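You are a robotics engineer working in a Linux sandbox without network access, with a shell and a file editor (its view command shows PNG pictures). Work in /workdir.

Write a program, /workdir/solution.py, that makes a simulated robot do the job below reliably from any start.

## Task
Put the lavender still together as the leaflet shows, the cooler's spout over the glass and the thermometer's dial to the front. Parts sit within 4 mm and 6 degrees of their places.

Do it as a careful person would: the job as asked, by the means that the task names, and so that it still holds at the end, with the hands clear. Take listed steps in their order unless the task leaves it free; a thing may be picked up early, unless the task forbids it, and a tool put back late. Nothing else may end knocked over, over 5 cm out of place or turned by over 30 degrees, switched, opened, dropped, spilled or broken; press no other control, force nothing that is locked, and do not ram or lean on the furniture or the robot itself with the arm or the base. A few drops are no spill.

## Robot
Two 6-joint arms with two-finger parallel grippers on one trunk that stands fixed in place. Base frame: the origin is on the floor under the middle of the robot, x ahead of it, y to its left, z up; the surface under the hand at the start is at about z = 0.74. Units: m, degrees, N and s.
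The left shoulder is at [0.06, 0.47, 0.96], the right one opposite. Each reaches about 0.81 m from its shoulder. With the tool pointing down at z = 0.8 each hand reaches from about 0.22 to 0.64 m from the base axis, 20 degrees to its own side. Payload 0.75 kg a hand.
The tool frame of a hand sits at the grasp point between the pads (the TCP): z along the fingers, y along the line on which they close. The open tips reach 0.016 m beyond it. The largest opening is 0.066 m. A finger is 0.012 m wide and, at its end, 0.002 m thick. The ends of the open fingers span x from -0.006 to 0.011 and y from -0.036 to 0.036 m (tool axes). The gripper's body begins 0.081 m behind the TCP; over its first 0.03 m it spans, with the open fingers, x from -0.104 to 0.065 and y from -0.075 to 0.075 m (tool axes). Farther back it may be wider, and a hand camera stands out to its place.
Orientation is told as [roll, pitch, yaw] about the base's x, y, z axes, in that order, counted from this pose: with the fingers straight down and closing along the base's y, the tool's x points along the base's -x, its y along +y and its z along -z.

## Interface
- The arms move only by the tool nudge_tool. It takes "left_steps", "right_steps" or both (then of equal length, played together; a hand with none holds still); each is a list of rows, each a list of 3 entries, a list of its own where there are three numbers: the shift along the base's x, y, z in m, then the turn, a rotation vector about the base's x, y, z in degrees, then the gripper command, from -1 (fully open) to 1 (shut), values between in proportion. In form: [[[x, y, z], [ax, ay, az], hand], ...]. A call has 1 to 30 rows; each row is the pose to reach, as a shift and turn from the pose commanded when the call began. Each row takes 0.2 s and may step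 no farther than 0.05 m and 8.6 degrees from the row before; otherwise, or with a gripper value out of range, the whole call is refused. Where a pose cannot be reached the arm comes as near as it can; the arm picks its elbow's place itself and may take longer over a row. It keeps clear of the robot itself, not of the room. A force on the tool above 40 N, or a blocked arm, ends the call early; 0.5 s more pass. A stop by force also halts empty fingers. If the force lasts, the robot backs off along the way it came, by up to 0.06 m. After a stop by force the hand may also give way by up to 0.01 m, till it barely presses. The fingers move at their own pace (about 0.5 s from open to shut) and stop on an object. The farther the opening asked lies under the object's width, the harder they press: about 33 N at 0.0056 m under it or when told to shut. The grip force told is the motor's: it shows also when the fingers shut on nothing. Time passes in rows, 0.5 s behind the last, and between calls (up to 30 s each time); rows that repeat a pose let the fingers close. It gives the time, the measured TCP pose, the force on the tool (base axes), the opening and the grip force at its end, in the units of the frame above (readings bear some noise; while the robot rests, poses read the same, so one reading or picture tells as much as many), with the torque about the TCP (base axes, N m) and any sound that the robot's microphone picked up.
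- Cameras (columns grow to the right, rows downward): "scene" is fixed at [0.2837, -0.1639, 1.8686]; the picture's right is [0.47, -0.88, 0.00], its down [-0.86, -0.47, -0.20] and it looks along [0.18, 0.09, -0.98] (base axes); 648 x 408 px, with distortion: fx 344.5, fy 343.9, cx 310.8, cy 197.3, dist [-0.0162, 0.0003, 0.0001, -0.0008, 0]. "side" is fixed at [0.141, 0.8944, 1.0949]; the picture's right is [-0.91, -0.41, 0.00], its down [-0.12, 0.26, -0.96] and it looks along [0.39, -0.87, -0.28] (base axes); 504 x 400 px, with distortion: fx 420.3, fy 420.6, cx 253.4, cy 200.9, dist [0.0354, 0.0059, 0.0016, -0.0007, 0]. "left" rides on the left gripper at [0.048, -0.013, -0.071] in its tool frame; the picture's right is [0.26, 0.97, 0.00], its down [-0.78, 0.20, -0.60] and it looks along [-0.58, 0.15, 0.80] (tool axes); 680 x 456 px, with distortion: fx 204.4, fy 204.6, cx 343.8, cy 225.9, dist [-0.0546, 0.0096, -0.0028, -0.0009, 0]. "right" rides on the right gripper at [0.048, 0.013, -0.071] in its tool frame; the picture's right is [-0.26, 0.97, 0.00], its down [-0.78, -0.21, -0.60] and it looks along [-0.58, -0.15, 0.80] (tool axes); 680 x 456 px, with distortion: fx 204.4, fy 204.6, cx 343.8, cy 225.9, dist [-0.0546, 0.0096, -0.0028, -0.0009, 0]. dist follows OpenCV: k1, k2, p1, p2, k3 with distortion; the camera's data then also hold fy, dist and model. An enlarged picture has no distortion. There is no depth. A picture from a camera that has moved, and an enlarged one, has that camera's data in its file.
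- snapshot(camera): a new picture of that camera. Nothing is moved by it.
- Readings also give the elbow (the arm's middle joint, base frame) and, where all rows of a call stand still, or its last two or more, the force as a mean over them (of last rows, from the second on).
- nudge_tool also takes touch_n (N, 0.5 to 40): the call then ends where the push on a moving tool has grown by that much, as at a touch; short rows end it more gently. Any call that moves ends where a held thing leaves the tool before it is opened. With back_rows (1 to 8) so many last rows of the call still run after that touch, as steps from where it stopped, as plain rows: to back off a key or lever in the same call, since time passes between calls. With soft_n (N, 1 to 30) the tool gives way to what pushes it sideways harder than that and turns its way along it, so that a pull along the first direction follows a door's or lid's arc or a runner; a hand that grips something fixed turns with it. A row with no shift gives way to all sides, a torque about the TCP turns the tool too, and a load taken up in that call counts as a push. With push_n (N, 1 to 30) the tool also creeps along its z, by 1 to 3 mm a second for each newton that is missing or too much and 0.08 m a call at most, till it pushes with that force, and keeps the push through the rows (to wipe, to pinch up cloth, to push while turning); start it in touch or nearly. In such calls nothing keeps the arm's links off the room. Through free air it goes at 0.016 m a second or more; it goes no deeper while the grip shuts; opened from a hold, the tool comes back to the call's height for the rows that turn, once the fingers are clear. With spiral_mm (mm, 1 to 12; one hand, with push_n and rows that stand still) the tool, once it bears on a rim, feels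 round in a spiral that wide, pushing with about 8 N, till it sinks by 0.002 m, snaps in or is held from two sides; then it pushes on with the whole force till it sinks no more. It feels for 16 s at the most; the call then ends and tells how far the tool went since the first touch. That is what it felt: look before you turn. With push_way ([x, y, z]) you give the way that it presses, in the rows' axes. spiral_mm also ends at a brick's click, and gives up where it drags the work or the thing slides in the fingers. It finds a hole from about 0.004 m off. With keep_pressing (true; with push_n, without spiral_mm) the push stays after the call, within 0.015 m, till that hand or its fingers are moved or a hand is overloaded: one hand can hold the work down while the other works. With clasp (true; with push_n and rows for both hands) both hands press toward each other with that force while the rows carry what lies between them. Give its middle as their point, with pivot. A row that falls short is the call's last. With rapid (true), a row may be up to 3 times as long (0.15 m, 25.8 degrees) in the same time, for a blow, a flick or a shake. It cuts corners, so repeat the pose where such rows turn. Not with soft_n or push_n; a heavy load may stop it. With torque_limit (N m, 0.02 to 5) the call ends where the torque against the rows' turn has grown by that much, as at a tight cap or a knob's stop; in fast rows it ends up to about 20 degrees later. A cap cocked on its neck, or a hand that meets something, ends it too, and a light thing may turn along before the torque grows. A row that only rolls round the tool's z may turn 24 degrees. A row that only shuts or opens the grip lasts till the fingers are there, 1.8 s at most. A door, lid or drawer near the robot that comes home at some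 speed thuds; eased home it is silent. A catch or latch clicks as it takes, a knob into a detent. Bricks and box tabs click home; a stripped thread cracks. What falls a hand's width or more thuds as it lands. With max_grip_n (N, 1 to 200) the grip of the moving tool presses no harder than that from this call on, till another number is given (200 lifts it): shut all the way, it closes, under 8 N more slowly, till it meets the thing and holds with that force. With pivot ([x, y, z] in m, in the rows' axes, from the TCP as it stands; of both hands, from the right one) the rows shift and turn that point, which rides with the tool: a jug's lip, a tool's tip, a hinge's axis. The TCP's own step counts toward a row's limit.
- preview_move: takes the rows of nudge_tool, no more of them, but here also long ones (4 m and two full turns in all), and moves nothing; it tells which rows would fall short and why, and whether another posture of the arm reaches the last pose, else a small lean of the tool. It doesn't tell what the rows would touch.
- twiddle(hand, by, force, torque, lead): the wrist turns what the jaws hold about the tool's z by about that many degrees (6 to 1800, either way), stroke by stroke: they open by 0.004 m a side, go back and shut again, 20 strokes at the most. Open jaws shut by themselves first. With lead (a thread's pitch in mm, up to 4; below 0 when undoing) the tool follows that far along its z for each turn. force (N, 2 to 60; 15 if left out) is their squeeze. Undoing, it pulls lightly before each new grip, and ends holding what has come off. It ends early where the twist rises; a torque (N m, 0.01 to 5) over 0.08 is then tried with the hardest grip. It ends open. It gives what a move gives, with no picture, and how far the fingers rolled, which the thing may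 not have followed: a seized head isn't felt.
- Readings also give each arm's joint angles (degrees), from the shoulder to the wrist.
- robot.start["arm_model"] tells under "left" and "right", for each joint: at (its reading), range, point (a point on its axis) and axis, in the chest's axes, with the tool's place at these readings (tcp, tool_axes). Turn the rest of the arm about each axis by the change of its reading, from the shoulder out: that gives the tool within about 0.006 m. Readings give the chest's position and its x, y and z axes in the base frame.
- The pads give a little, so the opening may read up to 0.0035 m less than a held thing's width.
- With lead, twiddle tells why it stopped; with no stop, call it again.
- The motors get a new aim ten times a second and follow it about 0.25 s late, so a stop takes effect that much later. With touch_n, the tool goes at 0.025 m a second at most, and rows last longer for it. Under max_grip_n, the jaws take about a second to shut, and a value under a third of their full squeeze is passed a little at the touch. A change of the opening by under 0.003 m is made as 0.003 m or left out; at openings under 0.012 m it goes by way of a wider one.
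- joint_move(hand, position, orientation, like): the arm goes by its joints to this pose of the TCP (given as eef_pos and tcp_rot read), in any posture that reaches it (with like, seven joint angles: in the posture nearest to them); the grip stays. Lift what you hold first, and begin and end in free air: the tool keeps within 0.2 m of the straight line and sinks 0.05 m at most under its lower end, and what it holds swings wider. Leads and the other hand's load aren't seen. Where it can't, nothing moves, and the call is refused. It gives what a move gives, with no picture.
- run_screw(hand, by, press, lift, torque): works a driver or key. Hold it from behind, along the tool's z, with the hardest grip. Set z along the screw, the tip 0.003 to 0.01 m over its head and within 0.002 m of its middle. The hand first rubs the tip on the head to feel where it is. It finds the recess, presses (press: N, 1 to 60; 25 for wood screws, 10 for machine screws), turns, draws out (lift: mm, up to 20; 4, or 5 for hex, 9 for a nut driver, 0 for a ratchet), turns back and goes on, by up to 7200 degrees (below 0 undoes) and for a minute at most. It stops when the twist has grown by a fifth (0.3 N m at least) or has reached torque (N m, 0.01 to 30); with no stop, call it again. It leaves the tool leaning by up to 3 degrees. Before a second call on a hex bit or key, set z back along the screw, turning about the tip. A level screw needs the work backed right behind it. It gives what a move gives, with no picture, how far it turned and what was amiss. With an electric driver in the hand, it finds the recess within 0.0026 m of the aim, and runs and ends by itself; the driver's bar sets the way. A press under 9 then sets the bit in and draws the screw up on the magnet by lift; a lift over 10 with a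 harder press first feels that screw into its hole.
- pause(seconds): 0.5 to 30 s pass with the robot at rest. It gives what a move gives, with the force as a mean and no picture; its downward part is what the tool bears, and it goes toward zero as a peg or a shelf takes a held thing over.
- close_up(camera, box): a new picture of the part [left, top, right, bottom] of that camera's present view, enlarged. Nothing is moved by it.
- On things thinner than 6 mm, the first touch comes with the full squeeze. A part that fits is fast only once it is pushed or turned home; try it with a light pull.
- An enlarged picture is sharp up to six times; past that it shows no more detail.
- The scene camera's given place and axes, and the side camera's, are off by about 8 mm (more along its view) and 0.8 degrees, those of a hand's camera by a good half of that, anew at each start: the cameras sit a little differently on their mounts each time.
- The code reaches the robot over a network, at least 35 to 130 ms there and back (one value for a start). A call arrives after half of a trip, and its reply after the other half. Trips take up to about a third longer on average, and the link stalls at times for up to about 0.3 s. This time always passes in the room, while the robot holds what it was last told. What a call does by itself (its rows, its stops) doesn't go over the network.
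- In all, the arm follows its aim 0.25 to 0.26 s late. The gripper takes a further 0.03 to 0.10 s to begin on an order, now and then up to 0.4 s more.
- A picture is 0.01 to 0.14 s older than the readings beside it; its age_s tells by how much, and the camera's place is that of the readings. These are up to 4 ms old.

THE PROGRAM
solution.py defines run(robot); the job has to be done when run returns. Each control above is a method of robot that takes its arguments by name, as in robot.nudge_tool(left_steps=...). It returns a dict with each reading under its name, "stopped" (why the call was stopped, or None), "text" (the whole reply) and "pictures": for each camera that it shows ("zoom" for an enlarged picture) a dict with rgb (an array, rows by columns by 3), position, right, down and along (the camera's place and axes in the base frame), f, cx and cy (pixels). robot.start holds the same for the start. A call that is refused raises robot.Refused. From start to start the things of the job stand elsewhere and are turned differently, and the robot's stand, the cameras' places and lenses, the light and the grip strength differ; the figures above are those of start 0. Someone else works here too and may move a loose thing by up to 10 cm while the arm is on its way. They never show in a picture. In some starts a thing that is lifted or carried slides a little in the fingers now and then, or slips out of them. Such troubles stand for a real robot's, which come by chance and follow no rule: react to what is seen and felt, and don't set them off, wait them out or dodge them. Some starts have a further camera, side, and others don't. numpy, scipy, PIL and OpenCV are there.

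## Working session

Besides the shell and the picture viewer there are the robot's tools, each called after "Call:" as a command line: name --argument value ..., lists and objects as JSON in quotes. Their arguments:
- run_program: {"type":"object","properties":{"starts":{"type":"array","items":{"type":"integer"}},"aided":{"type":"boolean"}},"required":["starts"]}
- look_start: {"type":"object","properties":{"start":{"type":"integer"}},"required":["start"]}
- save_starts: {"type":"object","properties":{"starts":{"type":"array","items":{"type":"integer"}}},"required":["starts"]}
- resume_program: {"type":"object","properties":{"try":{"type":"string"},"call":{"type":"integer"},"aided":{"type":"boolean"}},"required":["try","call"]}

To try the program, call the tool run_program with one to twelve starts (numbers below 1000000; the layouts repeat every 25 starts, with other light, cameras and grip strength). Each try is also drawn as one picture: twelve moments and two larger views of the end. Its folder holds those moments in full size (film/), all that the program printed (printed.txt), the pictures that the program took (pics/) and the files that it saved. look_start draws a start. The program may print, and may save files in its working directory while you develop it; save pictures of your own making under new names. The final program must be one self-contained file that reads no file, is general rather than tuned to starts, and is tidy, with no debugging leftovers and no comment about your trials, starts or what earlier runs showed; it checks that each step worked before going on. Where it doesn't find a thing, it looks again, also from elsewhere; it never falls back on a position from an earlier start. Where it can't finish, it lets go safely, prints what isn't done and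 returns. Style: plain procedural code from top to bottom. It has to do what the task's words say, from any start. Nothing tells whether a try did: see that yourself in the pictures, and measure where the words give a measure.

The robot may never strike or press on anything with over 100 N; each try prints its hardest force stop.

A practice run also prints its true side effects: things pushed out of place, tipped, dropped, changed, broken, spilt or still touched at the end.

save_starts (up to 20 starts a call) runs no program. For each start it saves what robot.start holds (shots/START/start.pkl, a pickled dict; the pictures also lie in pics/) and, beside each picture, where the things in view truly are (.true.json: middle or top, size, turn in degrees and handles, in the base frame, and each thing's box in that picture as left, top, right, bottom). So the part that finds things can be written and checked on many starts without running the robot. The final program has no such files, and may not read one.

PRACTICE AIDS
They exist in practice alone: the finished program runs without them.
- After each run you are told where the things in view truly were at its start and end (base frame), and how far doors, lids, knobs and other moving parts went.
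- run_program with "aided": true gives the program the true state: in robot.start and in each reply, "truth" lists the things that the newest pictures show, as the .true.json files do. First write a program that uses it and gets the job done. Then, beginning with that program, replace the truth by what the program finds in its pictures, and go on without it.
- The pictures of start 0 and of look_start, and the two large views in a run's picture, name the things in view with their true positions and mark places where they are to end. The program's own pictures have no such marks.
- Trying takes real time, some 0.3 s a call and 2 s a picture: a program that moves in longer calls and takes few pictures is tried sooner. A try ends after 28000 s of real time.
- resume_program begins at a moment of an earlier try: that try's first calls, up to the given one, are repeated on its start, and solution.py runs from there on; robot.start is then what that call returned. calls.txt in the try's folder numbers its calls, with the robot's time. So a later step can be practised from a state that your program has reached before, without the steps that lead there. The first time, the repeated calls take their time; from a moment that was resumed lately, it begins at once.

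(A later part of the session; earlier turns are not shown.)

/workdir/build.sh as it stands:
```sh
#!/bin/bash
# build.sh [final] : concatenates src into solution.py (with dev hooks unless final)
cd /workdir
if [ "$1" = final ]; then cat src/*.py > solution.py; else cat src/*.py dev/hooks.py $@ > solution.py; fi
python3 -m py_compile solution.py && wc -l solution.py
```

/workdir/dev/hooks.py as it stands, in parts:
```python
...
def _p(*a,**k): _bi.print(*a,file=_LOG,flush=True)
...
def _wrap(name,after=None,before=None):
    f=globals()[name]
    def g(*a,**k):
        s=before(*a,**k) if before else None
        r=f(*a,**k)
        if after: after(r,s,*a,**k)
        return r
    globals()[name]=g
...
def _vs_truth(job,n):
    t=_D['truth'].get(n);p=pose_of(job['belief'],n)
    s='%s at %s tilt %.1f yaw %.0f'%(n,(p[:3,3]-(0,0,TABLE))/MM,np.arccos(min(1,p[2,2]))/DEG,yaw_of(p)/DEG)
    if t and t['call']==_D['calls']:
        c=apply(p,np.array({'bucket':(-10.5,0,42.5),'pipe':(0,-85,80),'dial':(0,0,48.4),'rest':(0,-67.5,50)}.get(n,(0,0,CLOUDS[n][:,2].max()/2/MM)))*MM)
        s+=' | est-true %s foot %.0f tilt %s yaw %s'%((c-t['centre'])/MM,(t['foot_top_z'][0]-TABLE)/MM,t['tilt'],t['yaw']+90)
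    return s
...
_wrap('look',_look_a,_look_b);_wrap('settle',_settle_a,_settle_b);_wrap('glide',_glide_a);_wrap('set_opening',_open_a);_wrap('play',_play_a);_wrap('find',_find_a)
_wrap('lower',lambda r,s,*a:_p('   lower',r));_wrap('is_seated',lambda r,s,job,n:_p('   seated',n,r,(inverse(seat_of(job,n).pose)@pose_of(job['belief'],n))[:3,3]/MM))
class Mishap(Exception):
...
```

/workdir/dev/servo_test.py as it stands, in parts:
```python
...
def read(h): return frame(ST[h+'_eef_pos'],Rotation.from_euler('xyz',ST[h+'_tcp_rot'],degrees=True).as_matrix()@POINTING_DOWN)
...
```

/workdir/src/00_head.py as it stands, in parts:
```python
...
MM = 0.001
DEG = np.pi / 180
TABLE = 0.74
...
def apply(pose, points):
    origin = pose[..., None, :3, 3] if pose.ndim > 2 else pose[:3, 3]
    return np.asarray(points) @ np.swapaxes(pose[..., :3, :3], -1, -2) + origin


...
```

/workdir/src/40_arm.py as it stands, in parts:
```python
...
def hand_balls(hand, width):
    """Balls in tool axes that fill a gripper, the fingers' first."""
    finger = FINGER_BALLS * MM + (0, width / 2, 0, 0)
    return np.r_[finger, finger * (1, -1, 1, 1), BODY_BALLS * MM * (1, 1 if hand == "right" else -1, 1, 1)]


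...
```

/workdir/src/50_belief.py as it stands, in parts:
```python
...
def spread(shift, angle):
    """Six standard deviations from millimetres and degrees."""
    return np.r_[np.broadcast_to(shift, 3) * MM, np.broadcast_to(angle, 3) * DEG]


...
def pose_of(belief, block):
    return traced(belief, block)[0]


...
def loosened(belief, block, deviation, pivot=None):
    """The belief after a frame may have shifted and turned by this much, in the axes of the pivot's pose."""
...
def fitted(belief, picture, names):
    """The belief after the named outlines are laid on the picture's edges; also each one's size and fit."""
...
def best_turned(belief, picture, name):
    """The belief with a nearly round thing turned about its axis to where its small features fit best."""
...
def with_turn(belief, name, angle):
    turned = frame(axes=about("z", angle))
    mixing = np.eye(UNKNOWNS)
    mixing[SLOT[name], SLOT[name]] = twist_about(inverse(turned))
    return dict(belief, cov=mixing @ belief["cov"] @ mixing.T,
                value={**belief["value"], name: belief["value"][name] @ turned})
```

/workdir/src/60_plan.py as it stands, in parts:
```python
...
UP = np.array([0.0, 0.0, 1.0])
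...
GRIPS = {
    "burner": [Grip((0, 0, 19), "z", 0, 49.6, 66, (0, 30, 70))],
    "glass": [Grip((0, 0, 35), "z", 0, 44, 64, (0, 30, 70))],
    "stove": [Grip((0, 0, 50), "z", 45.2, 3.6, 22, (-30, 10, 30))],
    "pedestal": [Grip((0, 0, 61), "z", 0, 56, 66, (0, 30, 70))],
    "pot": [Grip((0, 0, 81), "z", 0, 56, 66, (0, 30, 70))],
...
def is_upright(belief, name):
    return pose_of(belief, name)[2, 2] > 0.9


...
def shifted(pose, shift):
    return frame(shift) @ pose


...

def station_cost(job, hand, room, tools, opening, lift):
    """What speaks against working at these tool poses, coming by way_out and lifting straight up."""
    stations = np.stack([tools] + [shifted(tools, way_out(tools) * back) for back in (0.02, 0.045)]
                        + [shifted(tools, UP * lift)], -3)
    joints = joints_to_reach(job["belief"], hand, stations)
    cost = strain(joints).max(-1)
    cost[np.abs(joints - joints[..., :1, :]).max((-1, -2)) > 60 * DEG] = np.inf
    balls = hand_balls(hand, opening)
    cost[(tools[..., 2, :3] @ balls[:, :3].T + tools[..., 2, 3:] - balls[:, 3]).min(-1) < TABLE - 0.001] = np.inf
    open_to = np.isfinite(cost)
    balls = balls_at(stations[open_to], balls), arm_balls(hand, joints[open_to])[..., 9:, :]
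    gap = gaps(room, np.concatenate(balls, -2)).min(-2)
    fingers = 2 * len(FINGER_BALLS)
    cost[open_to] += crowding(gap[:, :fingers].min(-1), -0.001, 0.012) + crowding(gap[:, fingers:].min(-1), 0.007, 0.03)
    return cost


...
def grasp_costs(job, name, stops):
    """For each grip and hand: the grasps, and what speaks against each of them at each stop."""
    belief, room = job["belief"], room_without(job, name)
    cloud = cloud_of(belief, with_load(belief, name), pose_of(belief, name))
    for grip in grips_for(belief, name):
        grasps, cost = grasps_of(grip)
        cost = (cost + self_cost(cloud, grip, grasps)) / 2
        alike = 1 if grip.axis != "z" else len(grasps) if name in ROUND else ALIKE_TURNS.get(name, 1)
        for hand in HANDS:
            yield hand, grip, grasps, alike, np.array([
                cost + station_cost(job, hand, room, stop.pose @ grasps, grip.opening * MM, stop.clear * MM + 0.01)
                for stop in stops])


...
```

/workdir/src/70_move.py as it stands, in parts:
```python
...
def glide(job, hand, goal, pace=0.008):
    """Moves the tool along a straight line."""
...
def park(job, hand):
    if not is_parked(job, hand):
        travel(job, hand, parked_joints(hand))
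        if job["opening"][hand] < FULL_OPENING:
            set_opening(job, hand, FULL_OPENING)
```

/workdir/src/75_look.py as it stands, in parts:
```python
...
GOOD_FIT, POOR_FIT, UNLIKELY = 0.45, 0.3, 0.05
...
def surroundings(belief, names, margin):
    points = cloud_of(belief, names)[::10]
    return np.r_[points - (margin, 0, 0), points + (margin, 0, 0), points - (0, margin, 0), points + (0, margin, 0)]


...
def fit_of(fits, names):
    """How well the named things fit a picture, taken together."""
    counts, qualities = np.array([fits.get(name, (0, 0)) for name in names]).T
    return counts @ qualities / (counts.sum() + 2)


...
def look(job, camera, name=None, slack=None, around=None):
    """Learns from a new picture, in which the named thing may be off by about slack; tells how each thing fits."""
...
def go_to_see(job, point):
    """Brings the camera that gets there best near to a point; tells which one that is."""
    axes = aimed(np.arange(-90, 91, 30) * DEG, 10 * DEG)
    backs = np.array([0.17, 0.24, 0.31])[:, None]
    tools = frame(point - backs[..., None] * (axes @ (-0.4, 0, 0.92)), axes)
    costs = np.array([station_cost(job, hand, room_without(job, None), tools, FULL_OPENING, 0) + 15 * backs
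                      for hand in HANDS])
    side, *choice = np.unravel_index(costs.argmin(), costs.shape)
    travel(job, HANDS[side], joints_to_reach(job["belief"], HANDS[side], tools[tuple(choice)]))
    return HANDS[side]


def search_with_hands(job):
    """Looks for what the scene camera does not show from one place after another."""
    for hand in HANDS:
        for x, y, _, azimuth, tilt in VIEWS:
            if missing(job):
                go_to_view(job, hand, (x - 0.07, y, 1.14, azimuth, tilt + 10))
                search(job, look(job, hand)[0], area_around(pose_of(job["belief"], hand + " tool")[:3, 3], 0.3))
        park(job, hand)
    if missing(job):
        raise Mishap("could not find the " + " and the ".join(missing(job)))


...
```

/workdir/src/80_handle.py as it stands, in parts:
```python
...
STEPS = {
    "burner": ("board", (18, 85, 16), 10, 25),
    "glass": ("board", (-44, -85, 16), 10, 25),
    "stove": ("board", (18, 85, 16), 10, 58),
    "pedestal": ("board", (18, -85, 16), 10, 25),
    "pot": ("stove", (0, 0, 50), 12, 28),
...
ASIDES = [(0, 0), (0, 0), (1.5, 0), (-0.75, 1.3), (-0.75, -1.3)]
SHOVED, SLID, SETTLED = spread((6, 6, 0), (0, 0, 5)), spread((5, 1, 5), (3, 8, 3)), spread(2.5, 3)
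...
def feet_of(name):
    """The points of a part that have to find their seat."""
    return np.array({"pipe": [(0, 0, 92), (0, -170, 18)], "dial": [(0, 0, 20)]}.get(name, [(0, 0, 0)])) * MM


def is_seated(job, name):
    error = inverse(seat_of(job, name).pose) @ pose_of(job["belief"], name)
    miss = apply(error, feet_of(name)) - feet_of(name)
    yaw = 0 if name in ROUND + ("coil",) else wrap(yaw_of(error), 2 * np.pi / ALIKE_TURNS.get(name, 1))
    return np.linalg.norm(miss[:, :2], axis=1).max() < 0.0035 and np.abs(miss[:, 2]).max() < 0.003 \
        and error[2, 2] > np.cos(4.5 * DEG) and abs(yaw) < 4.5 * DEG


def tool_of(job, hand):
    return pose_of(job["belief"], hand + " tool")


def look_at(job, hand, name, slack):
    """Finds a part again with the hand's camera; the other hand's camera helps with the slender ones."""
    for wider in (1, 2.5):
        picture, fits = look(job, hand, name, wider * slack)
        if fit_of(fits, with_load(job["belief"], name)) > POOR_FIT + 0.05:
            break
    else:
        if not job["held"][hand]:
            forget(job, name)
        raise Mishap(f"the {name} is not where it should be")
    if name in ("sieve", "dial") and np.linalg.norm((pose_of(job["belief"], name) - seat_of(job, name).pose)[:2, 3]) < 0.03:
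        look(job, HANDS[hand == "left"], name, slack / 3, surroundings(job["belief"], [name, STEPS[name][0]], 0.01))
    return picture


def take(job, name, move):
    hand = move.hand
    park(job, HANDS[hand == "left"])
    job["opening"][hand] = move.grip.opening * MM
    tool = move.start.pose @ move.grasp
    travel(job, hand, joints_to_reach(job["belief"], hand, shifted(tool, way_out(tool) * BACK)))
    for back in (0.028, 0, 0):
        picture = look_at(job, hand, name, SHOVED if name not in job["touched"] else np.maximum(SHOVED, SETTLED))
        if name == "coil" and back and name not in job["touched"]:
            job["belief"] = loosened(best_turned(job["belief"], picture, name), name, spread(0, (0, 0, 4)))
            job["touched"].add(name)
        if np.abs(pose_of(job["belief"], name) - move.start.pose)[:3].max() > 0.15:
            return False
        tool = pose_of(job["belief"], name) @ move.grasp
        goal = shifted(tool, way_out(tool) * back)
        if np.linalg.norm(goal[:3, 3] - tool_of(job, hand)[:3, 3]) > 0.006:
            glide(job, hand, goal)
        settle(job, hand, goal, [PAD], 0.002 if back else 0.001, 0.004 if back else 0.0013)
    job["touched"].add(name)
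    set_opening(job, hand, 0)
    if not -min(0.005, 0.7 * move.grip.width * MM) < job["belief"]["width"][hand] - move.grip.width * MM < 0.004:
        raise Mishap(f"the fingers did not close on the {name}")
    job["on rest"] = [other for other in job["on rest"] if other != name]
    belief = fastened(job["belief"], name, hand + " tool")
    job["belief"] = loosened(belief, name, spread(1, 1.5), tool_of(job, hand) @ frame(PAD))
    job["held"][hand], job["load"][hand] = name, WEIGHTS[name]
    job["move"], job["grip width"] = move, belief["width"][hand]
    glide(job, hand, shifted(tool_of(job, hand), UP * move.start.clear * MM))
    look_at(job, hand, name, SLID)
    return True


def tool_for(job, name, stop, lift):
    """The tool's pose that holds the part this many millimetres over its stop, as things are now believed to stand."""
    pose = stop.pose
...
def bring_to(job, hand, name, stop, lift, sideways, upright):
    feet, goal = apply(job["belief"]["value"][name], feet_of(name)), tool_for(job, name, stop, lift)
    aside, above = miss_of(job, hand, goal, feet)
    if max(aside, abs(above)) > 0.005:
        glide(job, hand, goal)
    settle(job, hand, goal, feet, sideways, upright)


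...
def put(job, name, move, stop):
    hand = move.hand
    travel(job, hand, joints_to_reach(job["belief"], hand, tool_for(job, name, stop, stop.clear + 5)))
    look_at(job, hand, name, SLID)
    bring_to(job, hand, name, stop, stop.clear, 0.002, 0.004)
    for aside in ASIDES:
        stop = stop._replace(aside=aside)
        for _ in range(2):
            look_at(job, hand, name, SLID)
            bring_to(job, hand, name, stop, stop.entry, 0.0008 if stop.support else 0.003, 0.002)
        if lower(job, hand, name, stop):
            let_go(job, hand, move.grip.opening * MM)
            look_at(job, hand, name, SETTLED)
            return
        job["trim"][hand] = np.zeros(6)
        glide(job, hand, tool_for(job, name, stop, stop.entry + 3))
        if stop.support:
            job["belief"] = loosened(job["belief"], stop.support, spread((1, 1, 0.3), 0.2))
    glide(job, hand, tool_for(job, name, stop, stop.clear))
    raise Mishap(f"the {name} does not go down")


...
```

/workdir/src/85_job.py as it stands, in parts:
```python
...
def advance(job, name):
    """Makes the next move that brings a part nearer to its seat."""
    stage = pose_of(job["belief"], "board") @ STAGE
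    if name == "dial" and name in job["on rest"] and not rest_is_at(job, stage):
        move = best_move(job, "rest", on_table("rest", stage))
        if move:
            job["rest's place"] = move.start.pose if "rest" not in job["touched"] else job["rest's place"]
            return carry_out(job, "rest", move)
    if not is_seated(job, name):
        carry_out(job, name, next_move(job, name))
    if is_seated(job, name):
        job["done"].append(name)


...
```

```bash
cd /workdir && python3 - <<'E'
def sub(path,a,b,count=1):
    s=open(path).read();assert a in s,(path,a);open(path,'w').write(s.replace(a,b,count))
P='src/60_plan.py'
sub(P,'def station_cost(job, hand, room, tools, opening, lift):','def station_cost(job, hand, room, tools, opening, width, lift):')
sub(P,'''    balls = hand_balls(hand, opening)
    cost[(tools''','''    balls = np.r_[hand_balls(hand, width)[:2 * len(FINGER_BALLS)], hand_balls(hand, opening)]
    cost[(tools''')
sub(P,'''    fingers = 2 * len(FINGER_BALLS)
    cost[open_to] +=''','''    fingers = 4 * len(FINGER_BALLS)
    cost[open_to] +=''')
sub(P,'''                cost + station_cost(job, hand, room, stop.pose @ grasps, grip.opening * MM, stop.clear * MM + 0.01)
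                for stop in stops])''','''                cost + station_cost(job, hand, room, stop.pose @ grasps, *widths, stop.clear * MM + 0.01)
                for stop in stops])''')
sub(P,'''        for hand in HANDS:
            yield hand''','''        widths = grip.opening * MM, grip.width * MM
        for hand in HANDS:
            yield hand''')
sub('src/75_look.py','tools, FULL_OPENING, 0) + 15 * backs','tools, FULL_OPENING, 0, 0) + 15 * backs')
sub('src/75_look.py','''def search_with_hands(job):''','''def read_coil(job):
    """Tries the coil at every turn against the views of both parked hands, for its windings look much alike."""
    for hand in HANDS:
        park(job, hand)
    pictures = [look(job, camera, around=surroundings(job["belief"], ["coil"], 0.03))[0] for camera in HANDS]
    trials = []
    for angle in np.arange(0, 360, 20) * DEG:
        trial, quality = loosened(with_turn(job["belief"], "coil", angle), "coil", spread((1, 1, 0), (0, 0, 10))), 0
        for picture in pictures:
            trial, fits = fitted(trial, picture, ["coil"])
            quality += fit_of(fits, ["coil"])
        trials.append((quality, trial))
    quality, trial = max(trials, key=lambda entry: entry[0])
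    if quality > GOOD_FIT:
        job["belief"] = loosened(trial, "coil", spread(0, (0, 0, 5)))


def search_with_hands(job):''')
H='src/80_handle.py'
sub(H,'''        picture = look_at(job, hand, name, SHOVED if name not in job["touched"] else np.maximum(SHOVED, SETTLED))
        if name == "coil" and back and name not in job["touched"]:
            job["belief"] = loosened(best_turned(job["belief"], picture, name), name, spread(0, (0, 0, 4)))
            job["touched"].add(name)
''','''        look_at(job, hand, name, SHOVED if name not in job["touched"] else np.maximum(SHOVED, SETTLED))
''')
sub(H,'''        picture, fits = look(job, hand, name, wider * slack)
''','''        fits = look(job, hand, name, wider * slack)[1]
''')
sub(H,'''[name, STEPS[name][0]], 0.01))
    return picture
''','''[name, STEPS[name][0]], 0.01))
''')
sub(H,'''    miss = apply(error, feet_of(name)) - feet_of(name)
''','''    marks = np.r_[feet_of(name), [np.array(GRIPS[name][0].centre) * MM]]
    miss = apply(error, marks) - marks
''')
sub(H,'''    look_at(job, hand, name, SLID)
    bring_to(job, hand, name, stop, stop.clear, 0.002, 0.004)
    for aside in ASIDES:
        stop = stop._replace(aside=aside)
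        for _ in range(2):
''','''    for aside in ASIDES:
        stop = stop._replace(aside=aside)
        look_at(job, hand, name, SLID)
        bring_to(job, hand, name, stop, stop.clear, 0.002, 0.004)
        for _ in range(2):
''')
sub(H,'''        glide(job, hand, tool_for(job, name, stop, stop.entry + 3))
        if stop.support:
            job["belief"] = loosened(job["belief"], stop.support, spread((1, 1, 0.3), 0.2))
    glide(job, hand, tool_for(job, name, stop, stop.clear))
''','''        glide(job, hand, shifted(tool_of(job, hand), UP * stop.clear * MM))
        if stop.support:
            job["belief"] = loosened(job["belief"], stop.support, spread((1, 1, 0.3), 0.2))
''')
sub('src/85_job.py','''    if not is_seated(job, name):
        carry_out''','''    if name == "coil" and is_upright(job["belief"], name) and pose_of(job["belief"], name)[2, 3] < TABLE + 0.03:
        read_coil(job)
    if not is_seated(job, name):
        carry_out''')
s=open('dev/hooks.py').read()
s=s.replace("_wrap('lower',","_wrap('read_coil',lambda r,s,job:_p('   read_coil',_vs_truth(job,'coil')));_wrap('lower',")
open('dev/hooks.py','w').write(s)
E
grep -n "is_parked\|def let_go" src/*.py | head; (C=3.4 timeout 560 python3 dev/t_plan.py 0 1 2 3 4 5 6 7 8 9 10 11 12 > v/o1 2>&1 &); C=3.4 timeout 560 python3 dev/t_plan.py 13 14 15 16 17 18 19 20 21 22 23 24 | grep -v "sieve\|rest" | cut -c1-170; sleep 20; grep -v "sieve\|rest" v/o1 | cut -c1-170; grep -c NONE v/o1
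```

```text
src/70_move.py:140:def is_parked(job, hand):
src/70_move.py:145:    if not is_parked(job, hand):
src/80_handle.py:132:def let_go(job, hand, opening):
src/85_job.py:110:        elif not is_parked(job, hand):
13 burner   l 4.2 az  14 t 25 r  0 q[ -8  58  56  13  43 -30] -> az -30 t 25 r  0 q[-41  49  71   8  36 -16] board up 1.0 yaw -40
14 burner   l 3.6 az -28 t 19 r  0 q[-15  48  74  -7  38  18] -> az -30 t 19 r  0 q[-40  52  64   5  44 -13] board up 1.0 yaw 0
15 burner   l 4.0 az -22 t 29 r  0 q[-13  57  60  -8  34  15] -> az -30 t 29 r  0 q[-41  47  76  12  27 -21] board up 1.0 yaw 10
16 burner   l 3.8 az -20 t 25 r  0 q[-14  58  57  -4  40   8] -> az -30 t 25 r  0 q[-41  49  71   8  36 -16] board up 1.0 yaw 10
17 burner   l 3.6 az -27 t 25 r  0 q[ -8  51  70 -14  36  29] -> az -30 t 25 r  0 q[-41  49  71   8  36 -16] board up 1.0 yaw 10
18 burner   l 3.6 az -22 t 25 r  0 q[ -2  53  66 -14  38  29] -> az -30 t 25 r  0 q[-41  49  71   8  36 -16] board up 1.0 yaw -40
18 pipe     r 3.8 az  41 t 80 r-79 q[  6  59  61 115  38 144] -> az  10 t 80 r-79 q[ 59  39  64 -89  48  11] dome up 1.0 yaw 0
19 burner   l 3.5 az -26 t 19 r  0 q[-19  46  79  -4  35   9] -> az -30 t 19 r  0 q[-40  52  64   5  44 -13] board up 1.0 yaw 10
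19 pipe     r 3.5 az  39 t 80 r-79 q[  9  55  71 125  38 135] -> az  10 t 80 r-79 q[ 59  39  64 -89  48  11] dome up 1.0 yaw 0
20 burner   l 3.7 az -17 t 25 r  0 q[-6 56 61 -8 39 16] -> az -30 t 25 r  0 q[-41  49  71   8  36 -16] board up 1.0 yaw -50
21 burner   l 4.1 az   0 t 19 r  0 q[ -7  55  62   4  44 -10] -> az -30 t 19 r  0 q[-40  52  64   5  44 -13] board up 1.0 yaw -60
22 burner   l 3.6 az -21 t 25 r  0 q[ -5  51  71 -12  35  25] -> az -29 t 25 r  0 q[-41  49  71   8  36 -16] board up 1.0 yaw -10
22 pipe     r 4.5 az  29 t 80 r-79 q[ 12  61  57 136  24 130] -> az  10 t 80 r-79 q[ 59  39  64 -89  48  11] dome up 1.0 yaw 0
23 burner   l 4.1 az -19 t 29 r  0 q[ -3  59  57 -13  36  25] -> az -30 t 29 r  0 q[-41  47  76  12  27 -21] board up 1.0 yaw 0
24 burner   l 3.6 az -18 t 19 r  0 q[-5 52 67 -7 42 17] -> az -30 t 19 r  0 q[-40  52  64   5  44 -13] board up 1.0 yaw 0
0 burner   l 3.6 az -24 t 25 r  0 q[ -6  50  73 -13  34  27] -> az -29 t 25 r  0 q[-41  49  71   8  36 -16] board up 1.0 yaw -20
1 burner   l 4.0 az -15 t 19 r  0 q[-4 56 60 -6 45 15] -> az -29 t 19 r  0 q[-40  52  64   5  44 -13] board up 1.0 yaw -10
2 burner   l 3.7 az   5 t 19 r  0 q[-11  51  68   9  41 -22] -> az -30 t 19 r  0 q[-40  52  64   5  44 -13] board up 1.0 yaw -40
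3 burner   l 3.6 az -28 t 25 r  0 q[  0  49  74 -20  36  43] -> az -30 t 25 r  0 q[-41  49  71   8  36 -16] board up 1.0 yaw 10
3 pipe     r 3.9 az  40 t 80 r-79 q[  6  60  59 114  37 146] -> az  10 t 80 r-79 q[ 59  39  64 -89  48  11] dome up 1.0 yaw 0
4 burner   l 3.6 az -24 t 25 r  0 q[  0  50  74 -18  35  37] -> az -30 t 25 r  0 q[-41  49  71   8  36 -16] board up 1.0 yaw 20
5 burner   l 3.6 az -23 t 25 r  0 q[ -1  51  70 -16  36  33] -> az -29 t 25 r  0 q[-41  49  71   8  36 -16] board up 1.0 yaw -30
6 burner   l 3.8 az  -7 t 19 r  0 q[-8 53 65  1 42 -1] -> az -29 t 19 r  0 q[-40  52  64   5  44 -13] board up 1.0 yaw -20
7 burner   l 4.6 az  19 t 35 r  0 q[-13  57  64  33  34 124] -> az   9 t 35 r  0 q[-49  54  66  41  48  96] board up 1.0 yaw -10
8 burner   l 3.6 az -18 t 25 r  0 q[ -1  51  72 -13  34  26] -> az -30 t 25 r  0 q[-41  49  71   8  36 -16] board up 1.0 yaw -40
9 burner   l 4.0 az -40 t 19 r  0 q[ -4  56  60 -16  49  46] -> az -29 t 19 r  0 q[-40  52  64   5  44 -13] board up 1.0 yaw -10
10 burner   l 3.7 az -18 t 25 r  0 q[-12  56  60  -4  39   8] -> az -29 t 25 r  0 q[-41  49  71   8  36 -16] board up 1.0 yaw -30
11 burner   l 3.8 az -23 t 19 r  0 q[ -3  54  64 -10  44  25] -> az -30 t 19 r  0 q[-40  52  64   5  44 -13] board up 1.0 yaw 0
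12 burner   l 3.6 az -23 t 25 r  0 q[-11  51  71  -9  34  19] -> az -29 t 25 r  0 q[-41  49  71   8  36 -16] board up 1.0 yaw -20
0
```

```bash
cd /workdir && ./build.sh
```

```text
1878 solution.py
```

Call:
run_program --starts '[26,27,28,29,31,32,34,35,37,38,43,47]' --aided true

```text
start 26: the program ran to its end; ended at 1287 s after 638 calls; force stops 0; side effects: none; picture: runs/020_start26/film.png
truly, at the start (base frame, m): spirit burner middle [0.675, 0.41, 0.761], turned -86.0 degrees; stove ring middle [0.437, 0.422, 0.769], turned -115.0 degrees; still pot middle [0.399, 0.226, 0.784], turned 3.0 degrees; still column middle [0.589, 0.417, 0.765], turned -90.0 degrees; lavender sieve middle [0.446, -0.442, 0.771], turned -67.0 degrees; onion dome middle [0.571, 0.262, 0.783], turned -54.0 degrees; catch glass middle [0.581, -0.367, 0.766], turned -112.0 degrees; cooler pedestal middle [0.46, -0.353, 0.777], turned -77.0 degrees; cooler bucket middle [0.534, -0.252, 0.782], turned -84.0 degrees; cooling coil middle [0.413, -0.245, 0.792], turned -123.0 degrees; swan neck pipe middle [0.722, -0.334, 0.821], turned -112.0 degrees; dial thermometer middle [0.771, -0.212, 0.788], turned -112.0 degrees
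truly, at the end (base frame, m): spirit burner middle [0.53, 0.085, 0.777], turned -149.0 degrees; stove ring middle [0.53, 0.085, 0.785], turned -90.0 degrees; still pot middle [0.53, 0.086, 0.85], turned 90.0 degrees; still column middle [0.531, 0.085, 0.911], turned -90.0 degrees; lavender sieve middle [0.53, 0.086, 0.926], turned -27.0 degrees; onion dome middle [0.531, 0.086, 0.971], turned -35.0 degrees; catch glass middle [0.469, -0.085, 0.782], turned -102.0 degrees; cooler pedestal middle [0.53, -0.085, 0.793], turned -87.0 degrees; cooler bucket middle [0.52, -0.085, 0.867], turned -90.0 degrees; cooling coil middle [0.532, -0.084, 0.887], turned -92.0 degrees; swan neck pipe middle [0.531, 0.002, 0.994], turned -89.0 degrees; dial thermometer middle [0.53, 0.086, 1.057], turned -90.0 degrees
Mishap: the burner slipped out of the fingers
Mishap: the burner slipped out of the fingers
Mishap: the coil slipped out of the fingers
Mishap: the coil does not go down
The still is put together.
END 638 calls 273 pics 1657s cpu 261s

start 27: the program ran to its end; ended at 1835 s after 960 calls; force stops 0; side effects: none; picture: runs/020_start27/film.png
truly, at the start (base frame, m): spirit burner middle [0.649, 0.378, 0.761], turned -94.0 degrees; stove ring middle [0.457, 0.429, 0.769], turned -57.0 degrees; still pot middle [0.493, 0.239, 0.784], turned 3.0 degrees; still column middle [0.571, 0.413, 0.765], turned -93.0 degrees; lavender sieve middle [0.37, -0.458, 0.771], turned -86.0 degrees; onion dome middle [0.657, 0.19, 0.783], turned -120.0 degrees; catch glass middle [0.594, -0.433, 0.766], turned -79.0 degrees; cooler pedestal middle [0.48, -0.364, 0.777], turned -82.0 degrees; cooler bucket middle [0.507, -0.246, 0.782], turned -98.0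 degrees; cooling coil middle [0.365, -0.312, 0.792], turned -89.0 degrees; swan neck pipe middle [0.696, -0.373, 0.821], turned -99.0 degrees; dial thermometer middle [0.716, -0.244, 0.788], turned -99.0 degrees; pipe rest middle [0.699, -0.356, 0.79], turned -99.0 degrees
truly, at the end (base frame, m): spirit burner middle [0.531, 0.084, 0.777], turned -134.0 degrees; stove ring middle [0.531, 0.084, 0.785], turned -29.0 degrees; still pot middle [0.53, 0.085, 0.85], turned -90.0 degrees; still column middle [0.531, 0.085, 0.911], turned -83.0 degrees; lavender sieve middle [0.532, 0.085, 0.926], turned -55.0 degrees; onion dome middle [0.532, 0.086, 0.971], turned -131.0 degrees; catch glass middle [0.469, -0.084, 0.782], turned -69.0 degrees; cooler pedestal middle [0.531, -0.086, 0.793], turned -90.0 degrees; cooler bucket middle [0.521, -0.085, 0.867], turned -96.0 degrees; cooling coil middle [0.532, -0.086, 0.887], turned -93.0 degrees; swan neck pipe middle [0.532, 0.0, 0.994], turned -90.0 degrees; dial thermometer middle [0.531, 0.084, 1.057], turned -90.0 degrees
Mishap: the coil does not go down
Mishap: the coil does not go down
Mishap: the coil does not go down
Mishap: the coil does not go down
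Mishap: the coil does not go down
The still is put together.
END 960 calls 358 pics 2293s cpu 234s

start 28: the program ran to its end; ended at 1098 s after 579 calls; force stops 0; side effects: none; picture: runs/020_start28/film.png
truly, at the start (base frame, m): spirit burner middle [0.649, 0.436, 0.761], turned -78.0 degrees; stove ring middle [0.431, 0.457, 0.769], turned -82.0 degrees; still pot middle [0.396, 0.249, 0.784], turned -15.0 degrees; still column middle [0.549, 0.39, 0.765], turned -102.0 degrees; lavender sieve middle [0.441, -0.456, 0.771], turned -63.0 degrees; onion dome middle [0.581, 0.263, 0.783], turned -99.0 degrees; catch glass middle [0.591, -0.434, 0.766], turned -83.0 degrees; cooler pedestal middle [0.606, -0.356, 0.777], turned -89.0 degrees; cooler bucket middle [0.528, -0.23, 0.782], turned -104.0 degrees; cooling coil middle [0.42, -0.362, 0.792], turned -96.0 degrees; swan neck pipe middle [0.771, -0.296, 0.821], turned -60.0 degrees; dial thermometer middle [0.706, -0.183, 0.788], turned -60.0 degrees
truly, at the end (base frame, m): spirit burner middle [0.531, 0.085, 0.777], turned -88.0 degrees; stove ring middle [0.53, 0.085, 0.785], turned -90.0 degrees; still pot middle [0.531, 0.084, 0.85], turned -89.0 degrees; still column middle [0.532, 0.084, 0.911], turned -92.0 degrees; lavender sieve middle [0.532, 0.084, 0.926], turned -23.0 degrees; onion dome middle [0.532, 0.084, 0.971], turned -80.0 degrees; catch glass middle [0.469, -0.084, 0.782], turned -68.0 degrees; cooler pedestal middle [0.531, -0.085, 0.793], turned -78.0 degrees; cooler bucket middle [0.519, -0.085, 0.867], turned -90.0 degrees; cooling coil middle [0.532, -0.085, 0.887], turned -94.0 degrees; swan neck pipe middle [0.532, 0.0, 0.994], turned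 -90.0 degrees; dial thermometer middle [0.533, 0.085, 1.056], turned -90.0 degrees
The still is put together.
END 579 calls 238 pics 1465s cpu 170s

start 29: the program ran to its end; ended at 895 s after 461 calls; force stops 0; side effects: none; picture: runs/020_start29/film.png
truly, at the start (base frame, m): spirit burner middle [0.654, 0.44, 0.761], turned -64.0 degrees; stove ring middle [0.368, 0.396, 0.769], turned -105.0 degrees; still pot middle [0.413, 0.234, 0.784], turned 21.0 degrees; still column middle [0.511, 0.403, 0.765], turned -86.0 degrees; lavender sieve middle [0.425, -0.478, 0.771], turned -109.0 degrees; onion dome middle [0.624, 0.28, 0.783], turned -130.0 degrees; catch glass middle [0.587, -0.491, 0.766], turned -91.0 degrees; cooler pedestal middle [0.505, -0.37, 0.777], turned -74.0 degrees; cooler bucket middle [0.397, -0.221, 0.782], turned -97.0 degrees; cooling coil middle [0.4, -0.333, 0.792], turned -58.0 degrees; swan neck pipe middle [0.719, -0.305, 0.821], turned -66.0 degrees; dial thermometer middle [0.666, -0.186, 0.788], turned -66.0 degrees
truly, at the end (base frame, m): spirit burner middle [0.531, 0.084, 0.777], turned -74.0 degrees; stove ring middle [0.531, 0.085, 0.785], turned -90.0 degrees; still pot middle [0.53, 0.085, 0.85], turned 90.0 degrees; still column middle [0.53, 0.085, 0.911], turned -75.0 degrees; lavender sieve middle [0.531, 0.084, 0.926], turned -83.0 degrees; onion dome middle [0.53, 0.086, 0.971], turned -116.0 degrees; catch glass middle [0.468, -0.084, 0.782], turned -73.0 degrees; cooler pedestal middle [0.53, -0.085, 0.793], turned -85.0 degrees; cooler bucket middle [0.52, -0.085, 0.867], turned -91.0 degrees; cooling coil middle [0.532, -0.085, 0.887], turned -80.0 degrees; swan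 neck pipe middle [0.531, 0.0, 0.994], turned -89.0 degrees; dial thermometer middle [0.53, 0.085, 1.057], turned -90.0 degrees
The still is put together.
END 461 calls 191 pics 1237s cpu 150s

start 31: the program ran to its end; ended at 1115 s after 600 calls; force stops 0; side effects: none; picture: runs/020_start31/film.png
truly, at the start (base frame, m): spirit burner middle [0.661, 0.386, 0.761], turned -87.0 degrees; stove ring middle [0.39, 0.4, 0.769], turned -97.0 degrees; still pot middle [0.419, 0.23, 0.784], turned 9.0 degrees; still column middle [0.58, 0.384, 0.765], turned -102.0 degrees; lavender sieve middle [0.486, -0.405, 0.771], turned -108.0 degrees; onion dome middle [0.636, 0.249, 0.783], turned -56.0 degrees; catch glass middle [0.594, -0.473, 0.766], turned -109.0 degrees; cooler pedestal middle [0.554, -0.306, 0.777], turned -119.0 degrees; cooler bucket middle [0.355, -0.171, 0.782], turned -54.0 degrees; cooling coil middle [0.357, -0.343, 0.792], turned -77.0 degrees; swan neck pipe middle [0.69, -0.255, 0.821], turned -103.0 degrees; dial thermometer middle [0.718, -0.128, 0.788], turned -103.0 degrees
truly, at the end (base frame, m): spirit burner middle [0.531, 0.084, 0.777], turned -107.0 degrees; stove ring middle [0.53, 0.085, 0.785], turned -89.0 degrees; still pot middle [0.531, 0.086, 0.85], turned 90.0 degrees; still column middle [0.532, 0.084, 0.911], turned -91.0 degrees; lavender sieve middle [0.532, 0.084, 0.926], turned -68.0 degrees; onion dome middle [0.532, 0.085, 0.971], turned -56.0 degrees; catch glass middle [0.469, -0.084, 0.782], turned -99.0 degrees; cooler pedestal middle [0.53, -0.086, 0.793], turned -119.0 degrees; cooler bucket middle [0.522, -0.079, 0.867], turned -140.0 degrees; cooling coil middle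 [0.53, -0.086, 0.887], turned -104.0 degrees; swan neck pipe middle [0.531, -0.001, 0.994], turned -91.0 degrees; dial thermometer middle [0.532, 0.083, 1.057], turned -89.0 degrees
The still is put together.
END 600 calls 229 pics 1429s cpu 165s

start 32: the program ran to its end; ended at 1023 s after 569 calls; force stops 0; side effects: none; picture: runs/020_start32/film.png
truly, at the start (base frame, m): spirit burner middle [0.701, 0.386, 0.761], turned -91.0 degrees; stove ring middle [0.459, 0.426, 0.769], turned -122.0 degrees; still pot middle [0.432, 0.25, 0.784], turned 29.0 degrees; still column middle [0.599, 0.401, 0.765], turned -101.0 degrees; lavender sieve middle [0.347, -0.402, 0.771], turned -57.0 degrees; onion dome middle [0.615, 0.235, 0.783], turned -97.0 degrees; catch glass middle [0.644, -0.444, 0.766], turned -107.0 degrees; cooler pedestal middle [0.568, -0.35, 0.777], turned -116.0 degrees; cooler bucket middle [0.365, -0.211, 0.782], turned -80.0 degrees; cooling coil middle [0.449, -0.309, 0.792], turned -88.0 degrees; swan neck pipe middle [0.658, -0.267, 0.821], turned -95.0 degrees; dial thermometer middle [0.668, -0.136, 0.788], turned -95.0 degrees; pipe rest middle [0.659, -0.249, 0.79], turned -95.0 degrees
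truly, at the end (base frame, m): spirit burner middle [0.53, 0.084, 0.777], turned -100.0 degrees; stove ring middle [0.53, 0.084, 0.785], turned -90.0 degrees; still pot middle [0.53, 0.085, 0.85], turned 89.0 degrees; still column middle [0.531, 0.085, 0.911], turned -100.0 degrees; lavender sieve middle [0.53, 0.084, 0.926], turned -23.0 degrees; onion dome middle [0.531, 0.085, 0.971], turned -86.0 degrees; catch glass middle [0.469, -0.085, 0.782], turned -97.0 degrees; cooler pedestal middle [0.53, -0.086, 0.793], turned -106.0 degrees; cooler bucket middle [0.518, -0.086, 0.867], turned -90.0 degrees; cooling coil middle [0.53, -0.085, 0.887], turned -91.0 degrees; swan neck pipe middle [0.531, 0.001, 0.994], turned -91.0 degrees; dial thermometer middle [0.532, 0.085, 1.056], turned -91.0 degrees
The still is put together.
END 569 calls 223 pics 1419s cpu 169s

start 34: the program ran to its end; ended at 1042 s after 530 calls; force stops 0; side effects: none; picture: runs/020_start34/film.png
truly, at the start (base frame, m): spirit burner middle [0.661, 0.39, 0.761], turned -111.0 degrees; stove ring middle [0.469, 0.44, 0.769], turned -89.0 degrees; still pot middle [0.445, 0.227, 0.784], turned 15.0 degrees; still column middle [0.565, 0.393, 0.765], turned -103.0 degrees; lavender sieve middle [0.512, -0.477, 0.771], turned -113.0 degrees; onion dome middle [0.64, 0.29, 0.783], turned -106.0 degrees; catch glass middle [0.586, -0.467, 0.766], turned -99.0 degrees; cooler pedestal middle [0.523, -0.361, 0.777], turned -63.0 degrees; cooler bucket middle [0.443, -0.244, 0.782], turned -112.0 degrees; cooling coil middle [0.366, -0.371, 0.792], turned -111.0 degrees; swan neck pipe middle [0.657, -0.221, 0.821], turned -110.0 degrees; dial thermometer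 middle [0.701, -0.098, 0.788], turned -110.0 degrees; pipe rest middle [0.663, -0.205, 0.79], turned -110.0 degrees
truly, at the end (base frame, m): spirit burner middle [0.531, 0.084, 0.777], turned -101.0 degrees; stove ring middle [0.53, 0.085, 0.785], turned -90.0 degrees; still pot middle [0.53, 0.085, 0.85], turned 90.0 degrees; still column middle [0.531, 0.085, 0.911], turned -92.0 degrees; lavender sieve middle [0.532, 0.083, 0.926], turned -64.0 degrees; onion dome middle [0.531, 0.085, 0.971], turned -107.0 degrees; catch glass middle [0.469, -0.084, 0.782], turned -88.0 degrees; cooler pedestal middle [0.53, -0.084, 0.793], turned -62.0 degrees; cooler bucket middle [0.519, -0.085, 0.867], turned -90.0 degrees; cooling coil middle [0.531, -0.084, 0.887], turned -95.0 degrees; swan neck pipe middle [0.532, 0.001, 0.994], turned -90.0 degrees; dial thermometer middle [0.532, 0.086, 1.056], turned -92.0 degrees
Mishap: the pot is not where it should be
Mishap: the rest slipped out of the fingers
The still is put together.
END 530 calls 222 pics 1372s cpu 177s

start 35: the program ran to its end; ended at 1006 s after 555 calls; force stops 0; side effects: none; picture: runs/020_start35/film.png
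truly, at the start (base frame, m): spirit burner middle [0.678, 0.329, 0.761], turned -108.0 degrees; stove ring middle [0.396, 0.414, 0.769], turned -85.0 degrees; still pot middle [0.388, 0.243, 0.784], turned 15.0 degrees; still column middle [0.552, 0.391, 0.765], turned -75.0 degrees; lavender sieve middle [0.452, -0.377, 0.771], turned -77.0 degrees; onion dome middle [0.562, 0.28, 0.783], turned -66.0 degrees; catch glass middle [0.578, -0.425, 0.766], turned -97.0 degrees; cooler pedestal middle [0.583, -0.304, 0.777], turned -122.0 degrees; cooler bucket middle [0.412, -0.24, 0.782], turned -110.0 degrees; cooling coil middle [0.36, -0.353, 0.792], turned -64.0 degrees; swan neck pipe middle [0.683, -0.255, 0.821], turned -94.0 degrees; dial thermometer middle [0.692, -0.124, 0.788], turned -94.0 degrees
truly, at the end (base frame, m): spirit burner middle [0.531, 0.086, 0.777], turned -117.0 degrees; stove ring middle [0.53, 0.085, 0.785], turned -90.0 degrees; still pot middle [0.531, 0.084, 0.85], turned 90.0 degrees; still column middle [0.53, 0.083, 0.911], turned -65.0 degrees; lavender sieve middle [0.529, 0.082, 0.926], turned -35.0 degrees; onion dome middle [0.531, 0.084, 0.971], turned -47.0 degrees; catch glass middle [0.469, -0.085, 0.782], turned -87.0 degrees; cooler pedestal middle [0.53, -0.085, 0.793], turned -112.0 degrees; cooler bucket middle [0.519, -0.086, 0.867], turned -91.0 degrees; cooling coil middle [0.53, -0.086, 0.887], turned -89.0 degrees; swan neck pipe middle [0.531, -0.001, 0.994], turned -90.0 degrees; dial thermometer middle [0.531, 0.083, 1.057], turned -89.0 degrees
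The still is put together.
END 555 calls 207 pics 1354s cpu 152s

start 37: the program ran to its end; ended at 914 s after 473 calls; force stops 0; side effects: none; picture: runs/020_start37/film.png
truly, at the start (base frame, m): spirit burner middle [0.652, 0.339, 0.761], turned -103.0 degrees; stove ring middle [0.337, 0.319, 0.769], turned -89.0 degrees; still pot middle [0.497, 0.277, 0.784], turned 1.0 degrees; still column middle [0.51, 0.425, 0.765], turned -84.0 degrees; lavender sieve middle [0.357, -0.469, 0.771], turned -97.0 degrees; onion dome middle [0.715, 0.164, 0.783], turned -104.0 degrees; catch glass middle [0.609, -0.482, 0.766], turned -70.0 degrees; cooler pedestal middle [0.564, -0.346, 0.777], turned -124.0 degrees; cooler bucket middle [0.434, -0.272, 0.782], turned -91.0 degrees; cooling coil middle [0.549, -0.249, 0.792], turned -83.0 degrees; swan neck pipe middle [0.648, -0.288, 0.821], turned -89.0 degrees; dial thermometer middle [0.646, -0.158, 0.788], turned -89.0 degrees; pipe rest middle [0.648, -0.271, 0.79], turned -89.0 degrees
truly, at the end (base frame, m): spirit burner middle [0.53, 0.084, 0.777], turned -112.0 degrees; stove ring middle [0.53, 0.084, 0.785], turned -150.0 degrees; still pot middle [0.53, 0.083, 0.85], turned -90.0 degrees; still column middle [0.53, 0.083, 0.911], turned -72.0 degrees; lavender sieve middle [0.53, 0.082, 0.926], turned -67.0 degrees; onion dome middle [0.53, 0.084, 0.971], turned -103.0 degrees; catch glass middle [0.469, -0.085, 0.782], turned -60.0 degrees; cooler pedestal middle [0.531, -0.085, 0.793], turned -123.0 degrees; cooler bucket middle [0.521, -0.084, 0.867], turned -90.0 degrees; cooling coil middle [0.533, -0.084, 0.888], turned -82.0 degrees; swan neck pipe middle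 [0.532, 0.0, 0.995], turned -89.0 degrees; dial thermometer middle [0.531, 0.085, 1.057], turned -90.0 degrees
The still is put together.
END 473 calls 191 pics 1263s cpu 151s

start 38: the program ran to its end; ended at 755 s after 403 calls; force stops 0; side effects: none; picture: runs/020_start38/film.png
truly, at the start (base frame, m): spirit burner middle [0.696, 0.414, 0.761], turned -86.0 degrees; stove ring middle [0.343, 0.415, 0.769], turned -123.0 degrees; still pot middle [0.448, 0.246, 0.784], turned -7.0 degrees; still column middle [0.591, 0.432, 0.765], turned -119.0 degrees; lavender sieve middle [0.579, -0.407, 0.771], turned -123.0 degrees; onion dome middle [0.633, 0.22, 0.783], turned -115.0 degrees; catch glass middle [0.589, -0.484, 0.766], turned -90.0 degrees; cooler pedestal middle [0.56, -0.26, 0.777], turned -110.0 degrees; cooler bucket middle [0.381, -0.256, 0.782], turned -71.0 degrees; cooling coil middle [0.432, -0.371, 0.792], turned -82.0 degrees; swan neck pipe middle [0.712, -0.249, 0.821], turned -75.0 degrees; dial thermometer middle [0.679, -0.122, 0.788], turned -75.0 degrees
truly, at the end (base frame, m): spirit burner middle [0.53, 0.084, 0.777], turned -136.0 degrees; stove ring middle [0.531, 0.085, 0.785], turned -90.0 degrees; still pot middle [0.531, 0.085, 0.85], turned -90.0 degrees; still column middle [0.532, 0.085, 0.911], turned -119.0 degrees; lavender sieve middle [0.533, 0.083, 0.926], turned -63.0 degrees; onion dome middle [0.533, 0.085, 0.971], turned -116.0 degrees; catch glass middle [0.469, -0.084, 0.782], turned -80.0 degrees; cooler pedestal middle [0.53, -0.085, 0.793], turned -100.0 degrees; cooler bucket middle [0.519, -0.085, 0.867], turned -90.0 degrees; cooling coil middle [0.529, -0.086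, 0.887], turned -89.0 degrees; swan neck pipe middle [0.712, -0.249, 0.821], turned -75.0 degrees; dial thermometer middle [0.679, -0.122, 0.788], turned -75.0 degrees
Mishap: there is no way to move the pipe
Mishap: there is no way to move the pipe
Mishap: there is no way to move the pipe
Mishap: there is no way to move the pipe
Mishap: there is no way to move the pipe
Mishap: there is no way to move the pipe
Mishap: there is no way to move the pipe
Mishap: there is no way to move the pipe
Mishap: there is no way to move the pipe
Mishap: there is no way to move the pipe
Mishap: there is no way to move the pipe
Mishap: there is no way to move the pipe
Not in place: pipe, dial
END 403 calls 173 pics 1097s cpu 131s

start 43: the program ran to its end; ended at 958 s after 467 calls; force stops 0; side effects: none; picture: runs/020_start43/film.png
truly, at the start (base frame, m): spirit burner middle [0.674, 0.418, 0.761], turned -122.0 degrees; stove ring middle [0.431, 0.434, 0.769], turned -108.0 degrees; still pot middle [0.445, 0.267, 0.784], turned 10.0 degrees; still column middle [0.547, 0.392, 0.765], turned -96.0 degrees; lavender sieve middle [0.473, -0.363, 0.771], turned -81.0 degrees; onion dome middle [0.65, 0.231, 0.783], turned -66.0 degrees; catch glass middle [0.62, -0.407, 0.766], turned -88.0 degrees; cooler pedestal middle [0.552, -0.329, 0.777], turned -86.0 degrees; cooler bucket middle [0.518, -0.233, 0.782], turned -95.0 degrees; cooling coil middle [0.335, -0.313, 0.792], turned -110.0 degrees; swan neck pipe middle [0.763, -0.291, 0.821], turned -59.0 degrees; dial thermometer middle [0.696, -0.179, 0.788], turned -59.0 degrees
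truly, at the end (base frame, m): spirit burner middle [0.531, 0.084, 0.777], turned -132.0 degrees; stove ring middle [0.53, 0.084, 0.785], turned -90.0 degrees; still pot middle [0.531, 0.084, 0.85], turned 90.0 degrees; still column middle [0.531, 0.083, 0.911], turned -87.0 degrees; lavender sieve middle [0.532, 0.082, 0.926], turned -31.0 degrees; onion dome middle [0.532, 0.084, 0.971], turned -66.0 degrees; catch glass middle [0.47, -0.085, 0.782], turned -77.0 degrees; cooler pedestal middle [0.531, -0.085, 0.793], turned -86.0 degrees; cooler bucket middle [0.52, -0.085, 0.867], turned -90.0 degrees; cooling coil middle [0.531, -0.085, 0.888], turned -91.0 degrees; swan neck pipe middle [0.532, 0.0, 0.995], turned -90.0 degrees; dial thermometer middle [0.533, 0.085, 1.057], turned -90.0 degrees
The still is put together.
END 467 calls 195 pics 1298s cpu 157s

start 47: the program ran to its end; ended at 2325 s after 1244 calls; force stops 0; side effects: none; picture: runs/020_start47/film.png
truly, at the start (base frame, m): spirit burner middle [0.66, 0.389, 0.761], turned -92.0 degrees; stove ring middle [0.441, 0.415, 0.769], turned -85.0 degrees; still pot middle [0.375, 0.261, 0.784], turned 20.0 degrees; still column middle [0.534, 0.285, 0.765], turned -73.0 degrees; lavender sieve middle [0.518, -0.49, 0.771], turned -100.0 degrees; onion dome middle [0.65, 0.275, 0.783], turned -117.0 degrees; catch glass middle [0.543, -0.373, 0.766], turned -122.0 degrees; cooler pedestal middle [0.412, -0.324, 0.777], turned -86.0 degrees; cooler bucket middle [0.578, -0.241, 0.782], turned -72.0 degrees; cooling coil middle [0.325, -0.372, 0.792], turned -66.0 degrees; swan neck pipe middle [0.783, -0.267, 0.821], turned -71.0 degrees; dial thermometer middle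 [0.74, -0.144, 0.788], turned -71.0 degrees
truly, at the end (base frame, m): spirit burner middle [0.53, 0.084, 0.777], turned -102.0 degrees; stove ring middle [0.531, 0.084, 0.785], turned -90.0 degrees; still pot middle [0.532, 0.084, 0.85], turned 90.0 degrees; still column middle [0.533, 0.083, 0.911], turned -64.0 degrees; lavender sieve middle [0.532, 0.084, 0.926], turned -61.0 degrees; onion dome middle [0.534, 0.083, 0.971], turned -116.0 degrees; catch glass middle [0.469, -0.084, 0.782], turned -112.0 degrees; cooler pedestal middle [0.53, -0.084, 0.793], turned -106.0 degrees; cooler bucket middle [0.521, -0.083, 0.867], turned -98.0 degrees; cooling coil middle [0.532, -0.085, 0.887], turned -104.0 degrees; swan neck pipe middle [0.533, -0.001, 0.994], turned -90.0 degrees; dial thermometer middle [0.533, 0.084, 1.057], turned -90.0 degrees
Mishap: the coil does not go down
Mishap: the coil does not go down
Mishap: the coil does not go down
Mishap: the coil does not go down
Mishap: the coil does not go down
Mishap: the coil does not go down
The still is put together.
END 1244 calls 442 pics 3035s cpu 275s
```

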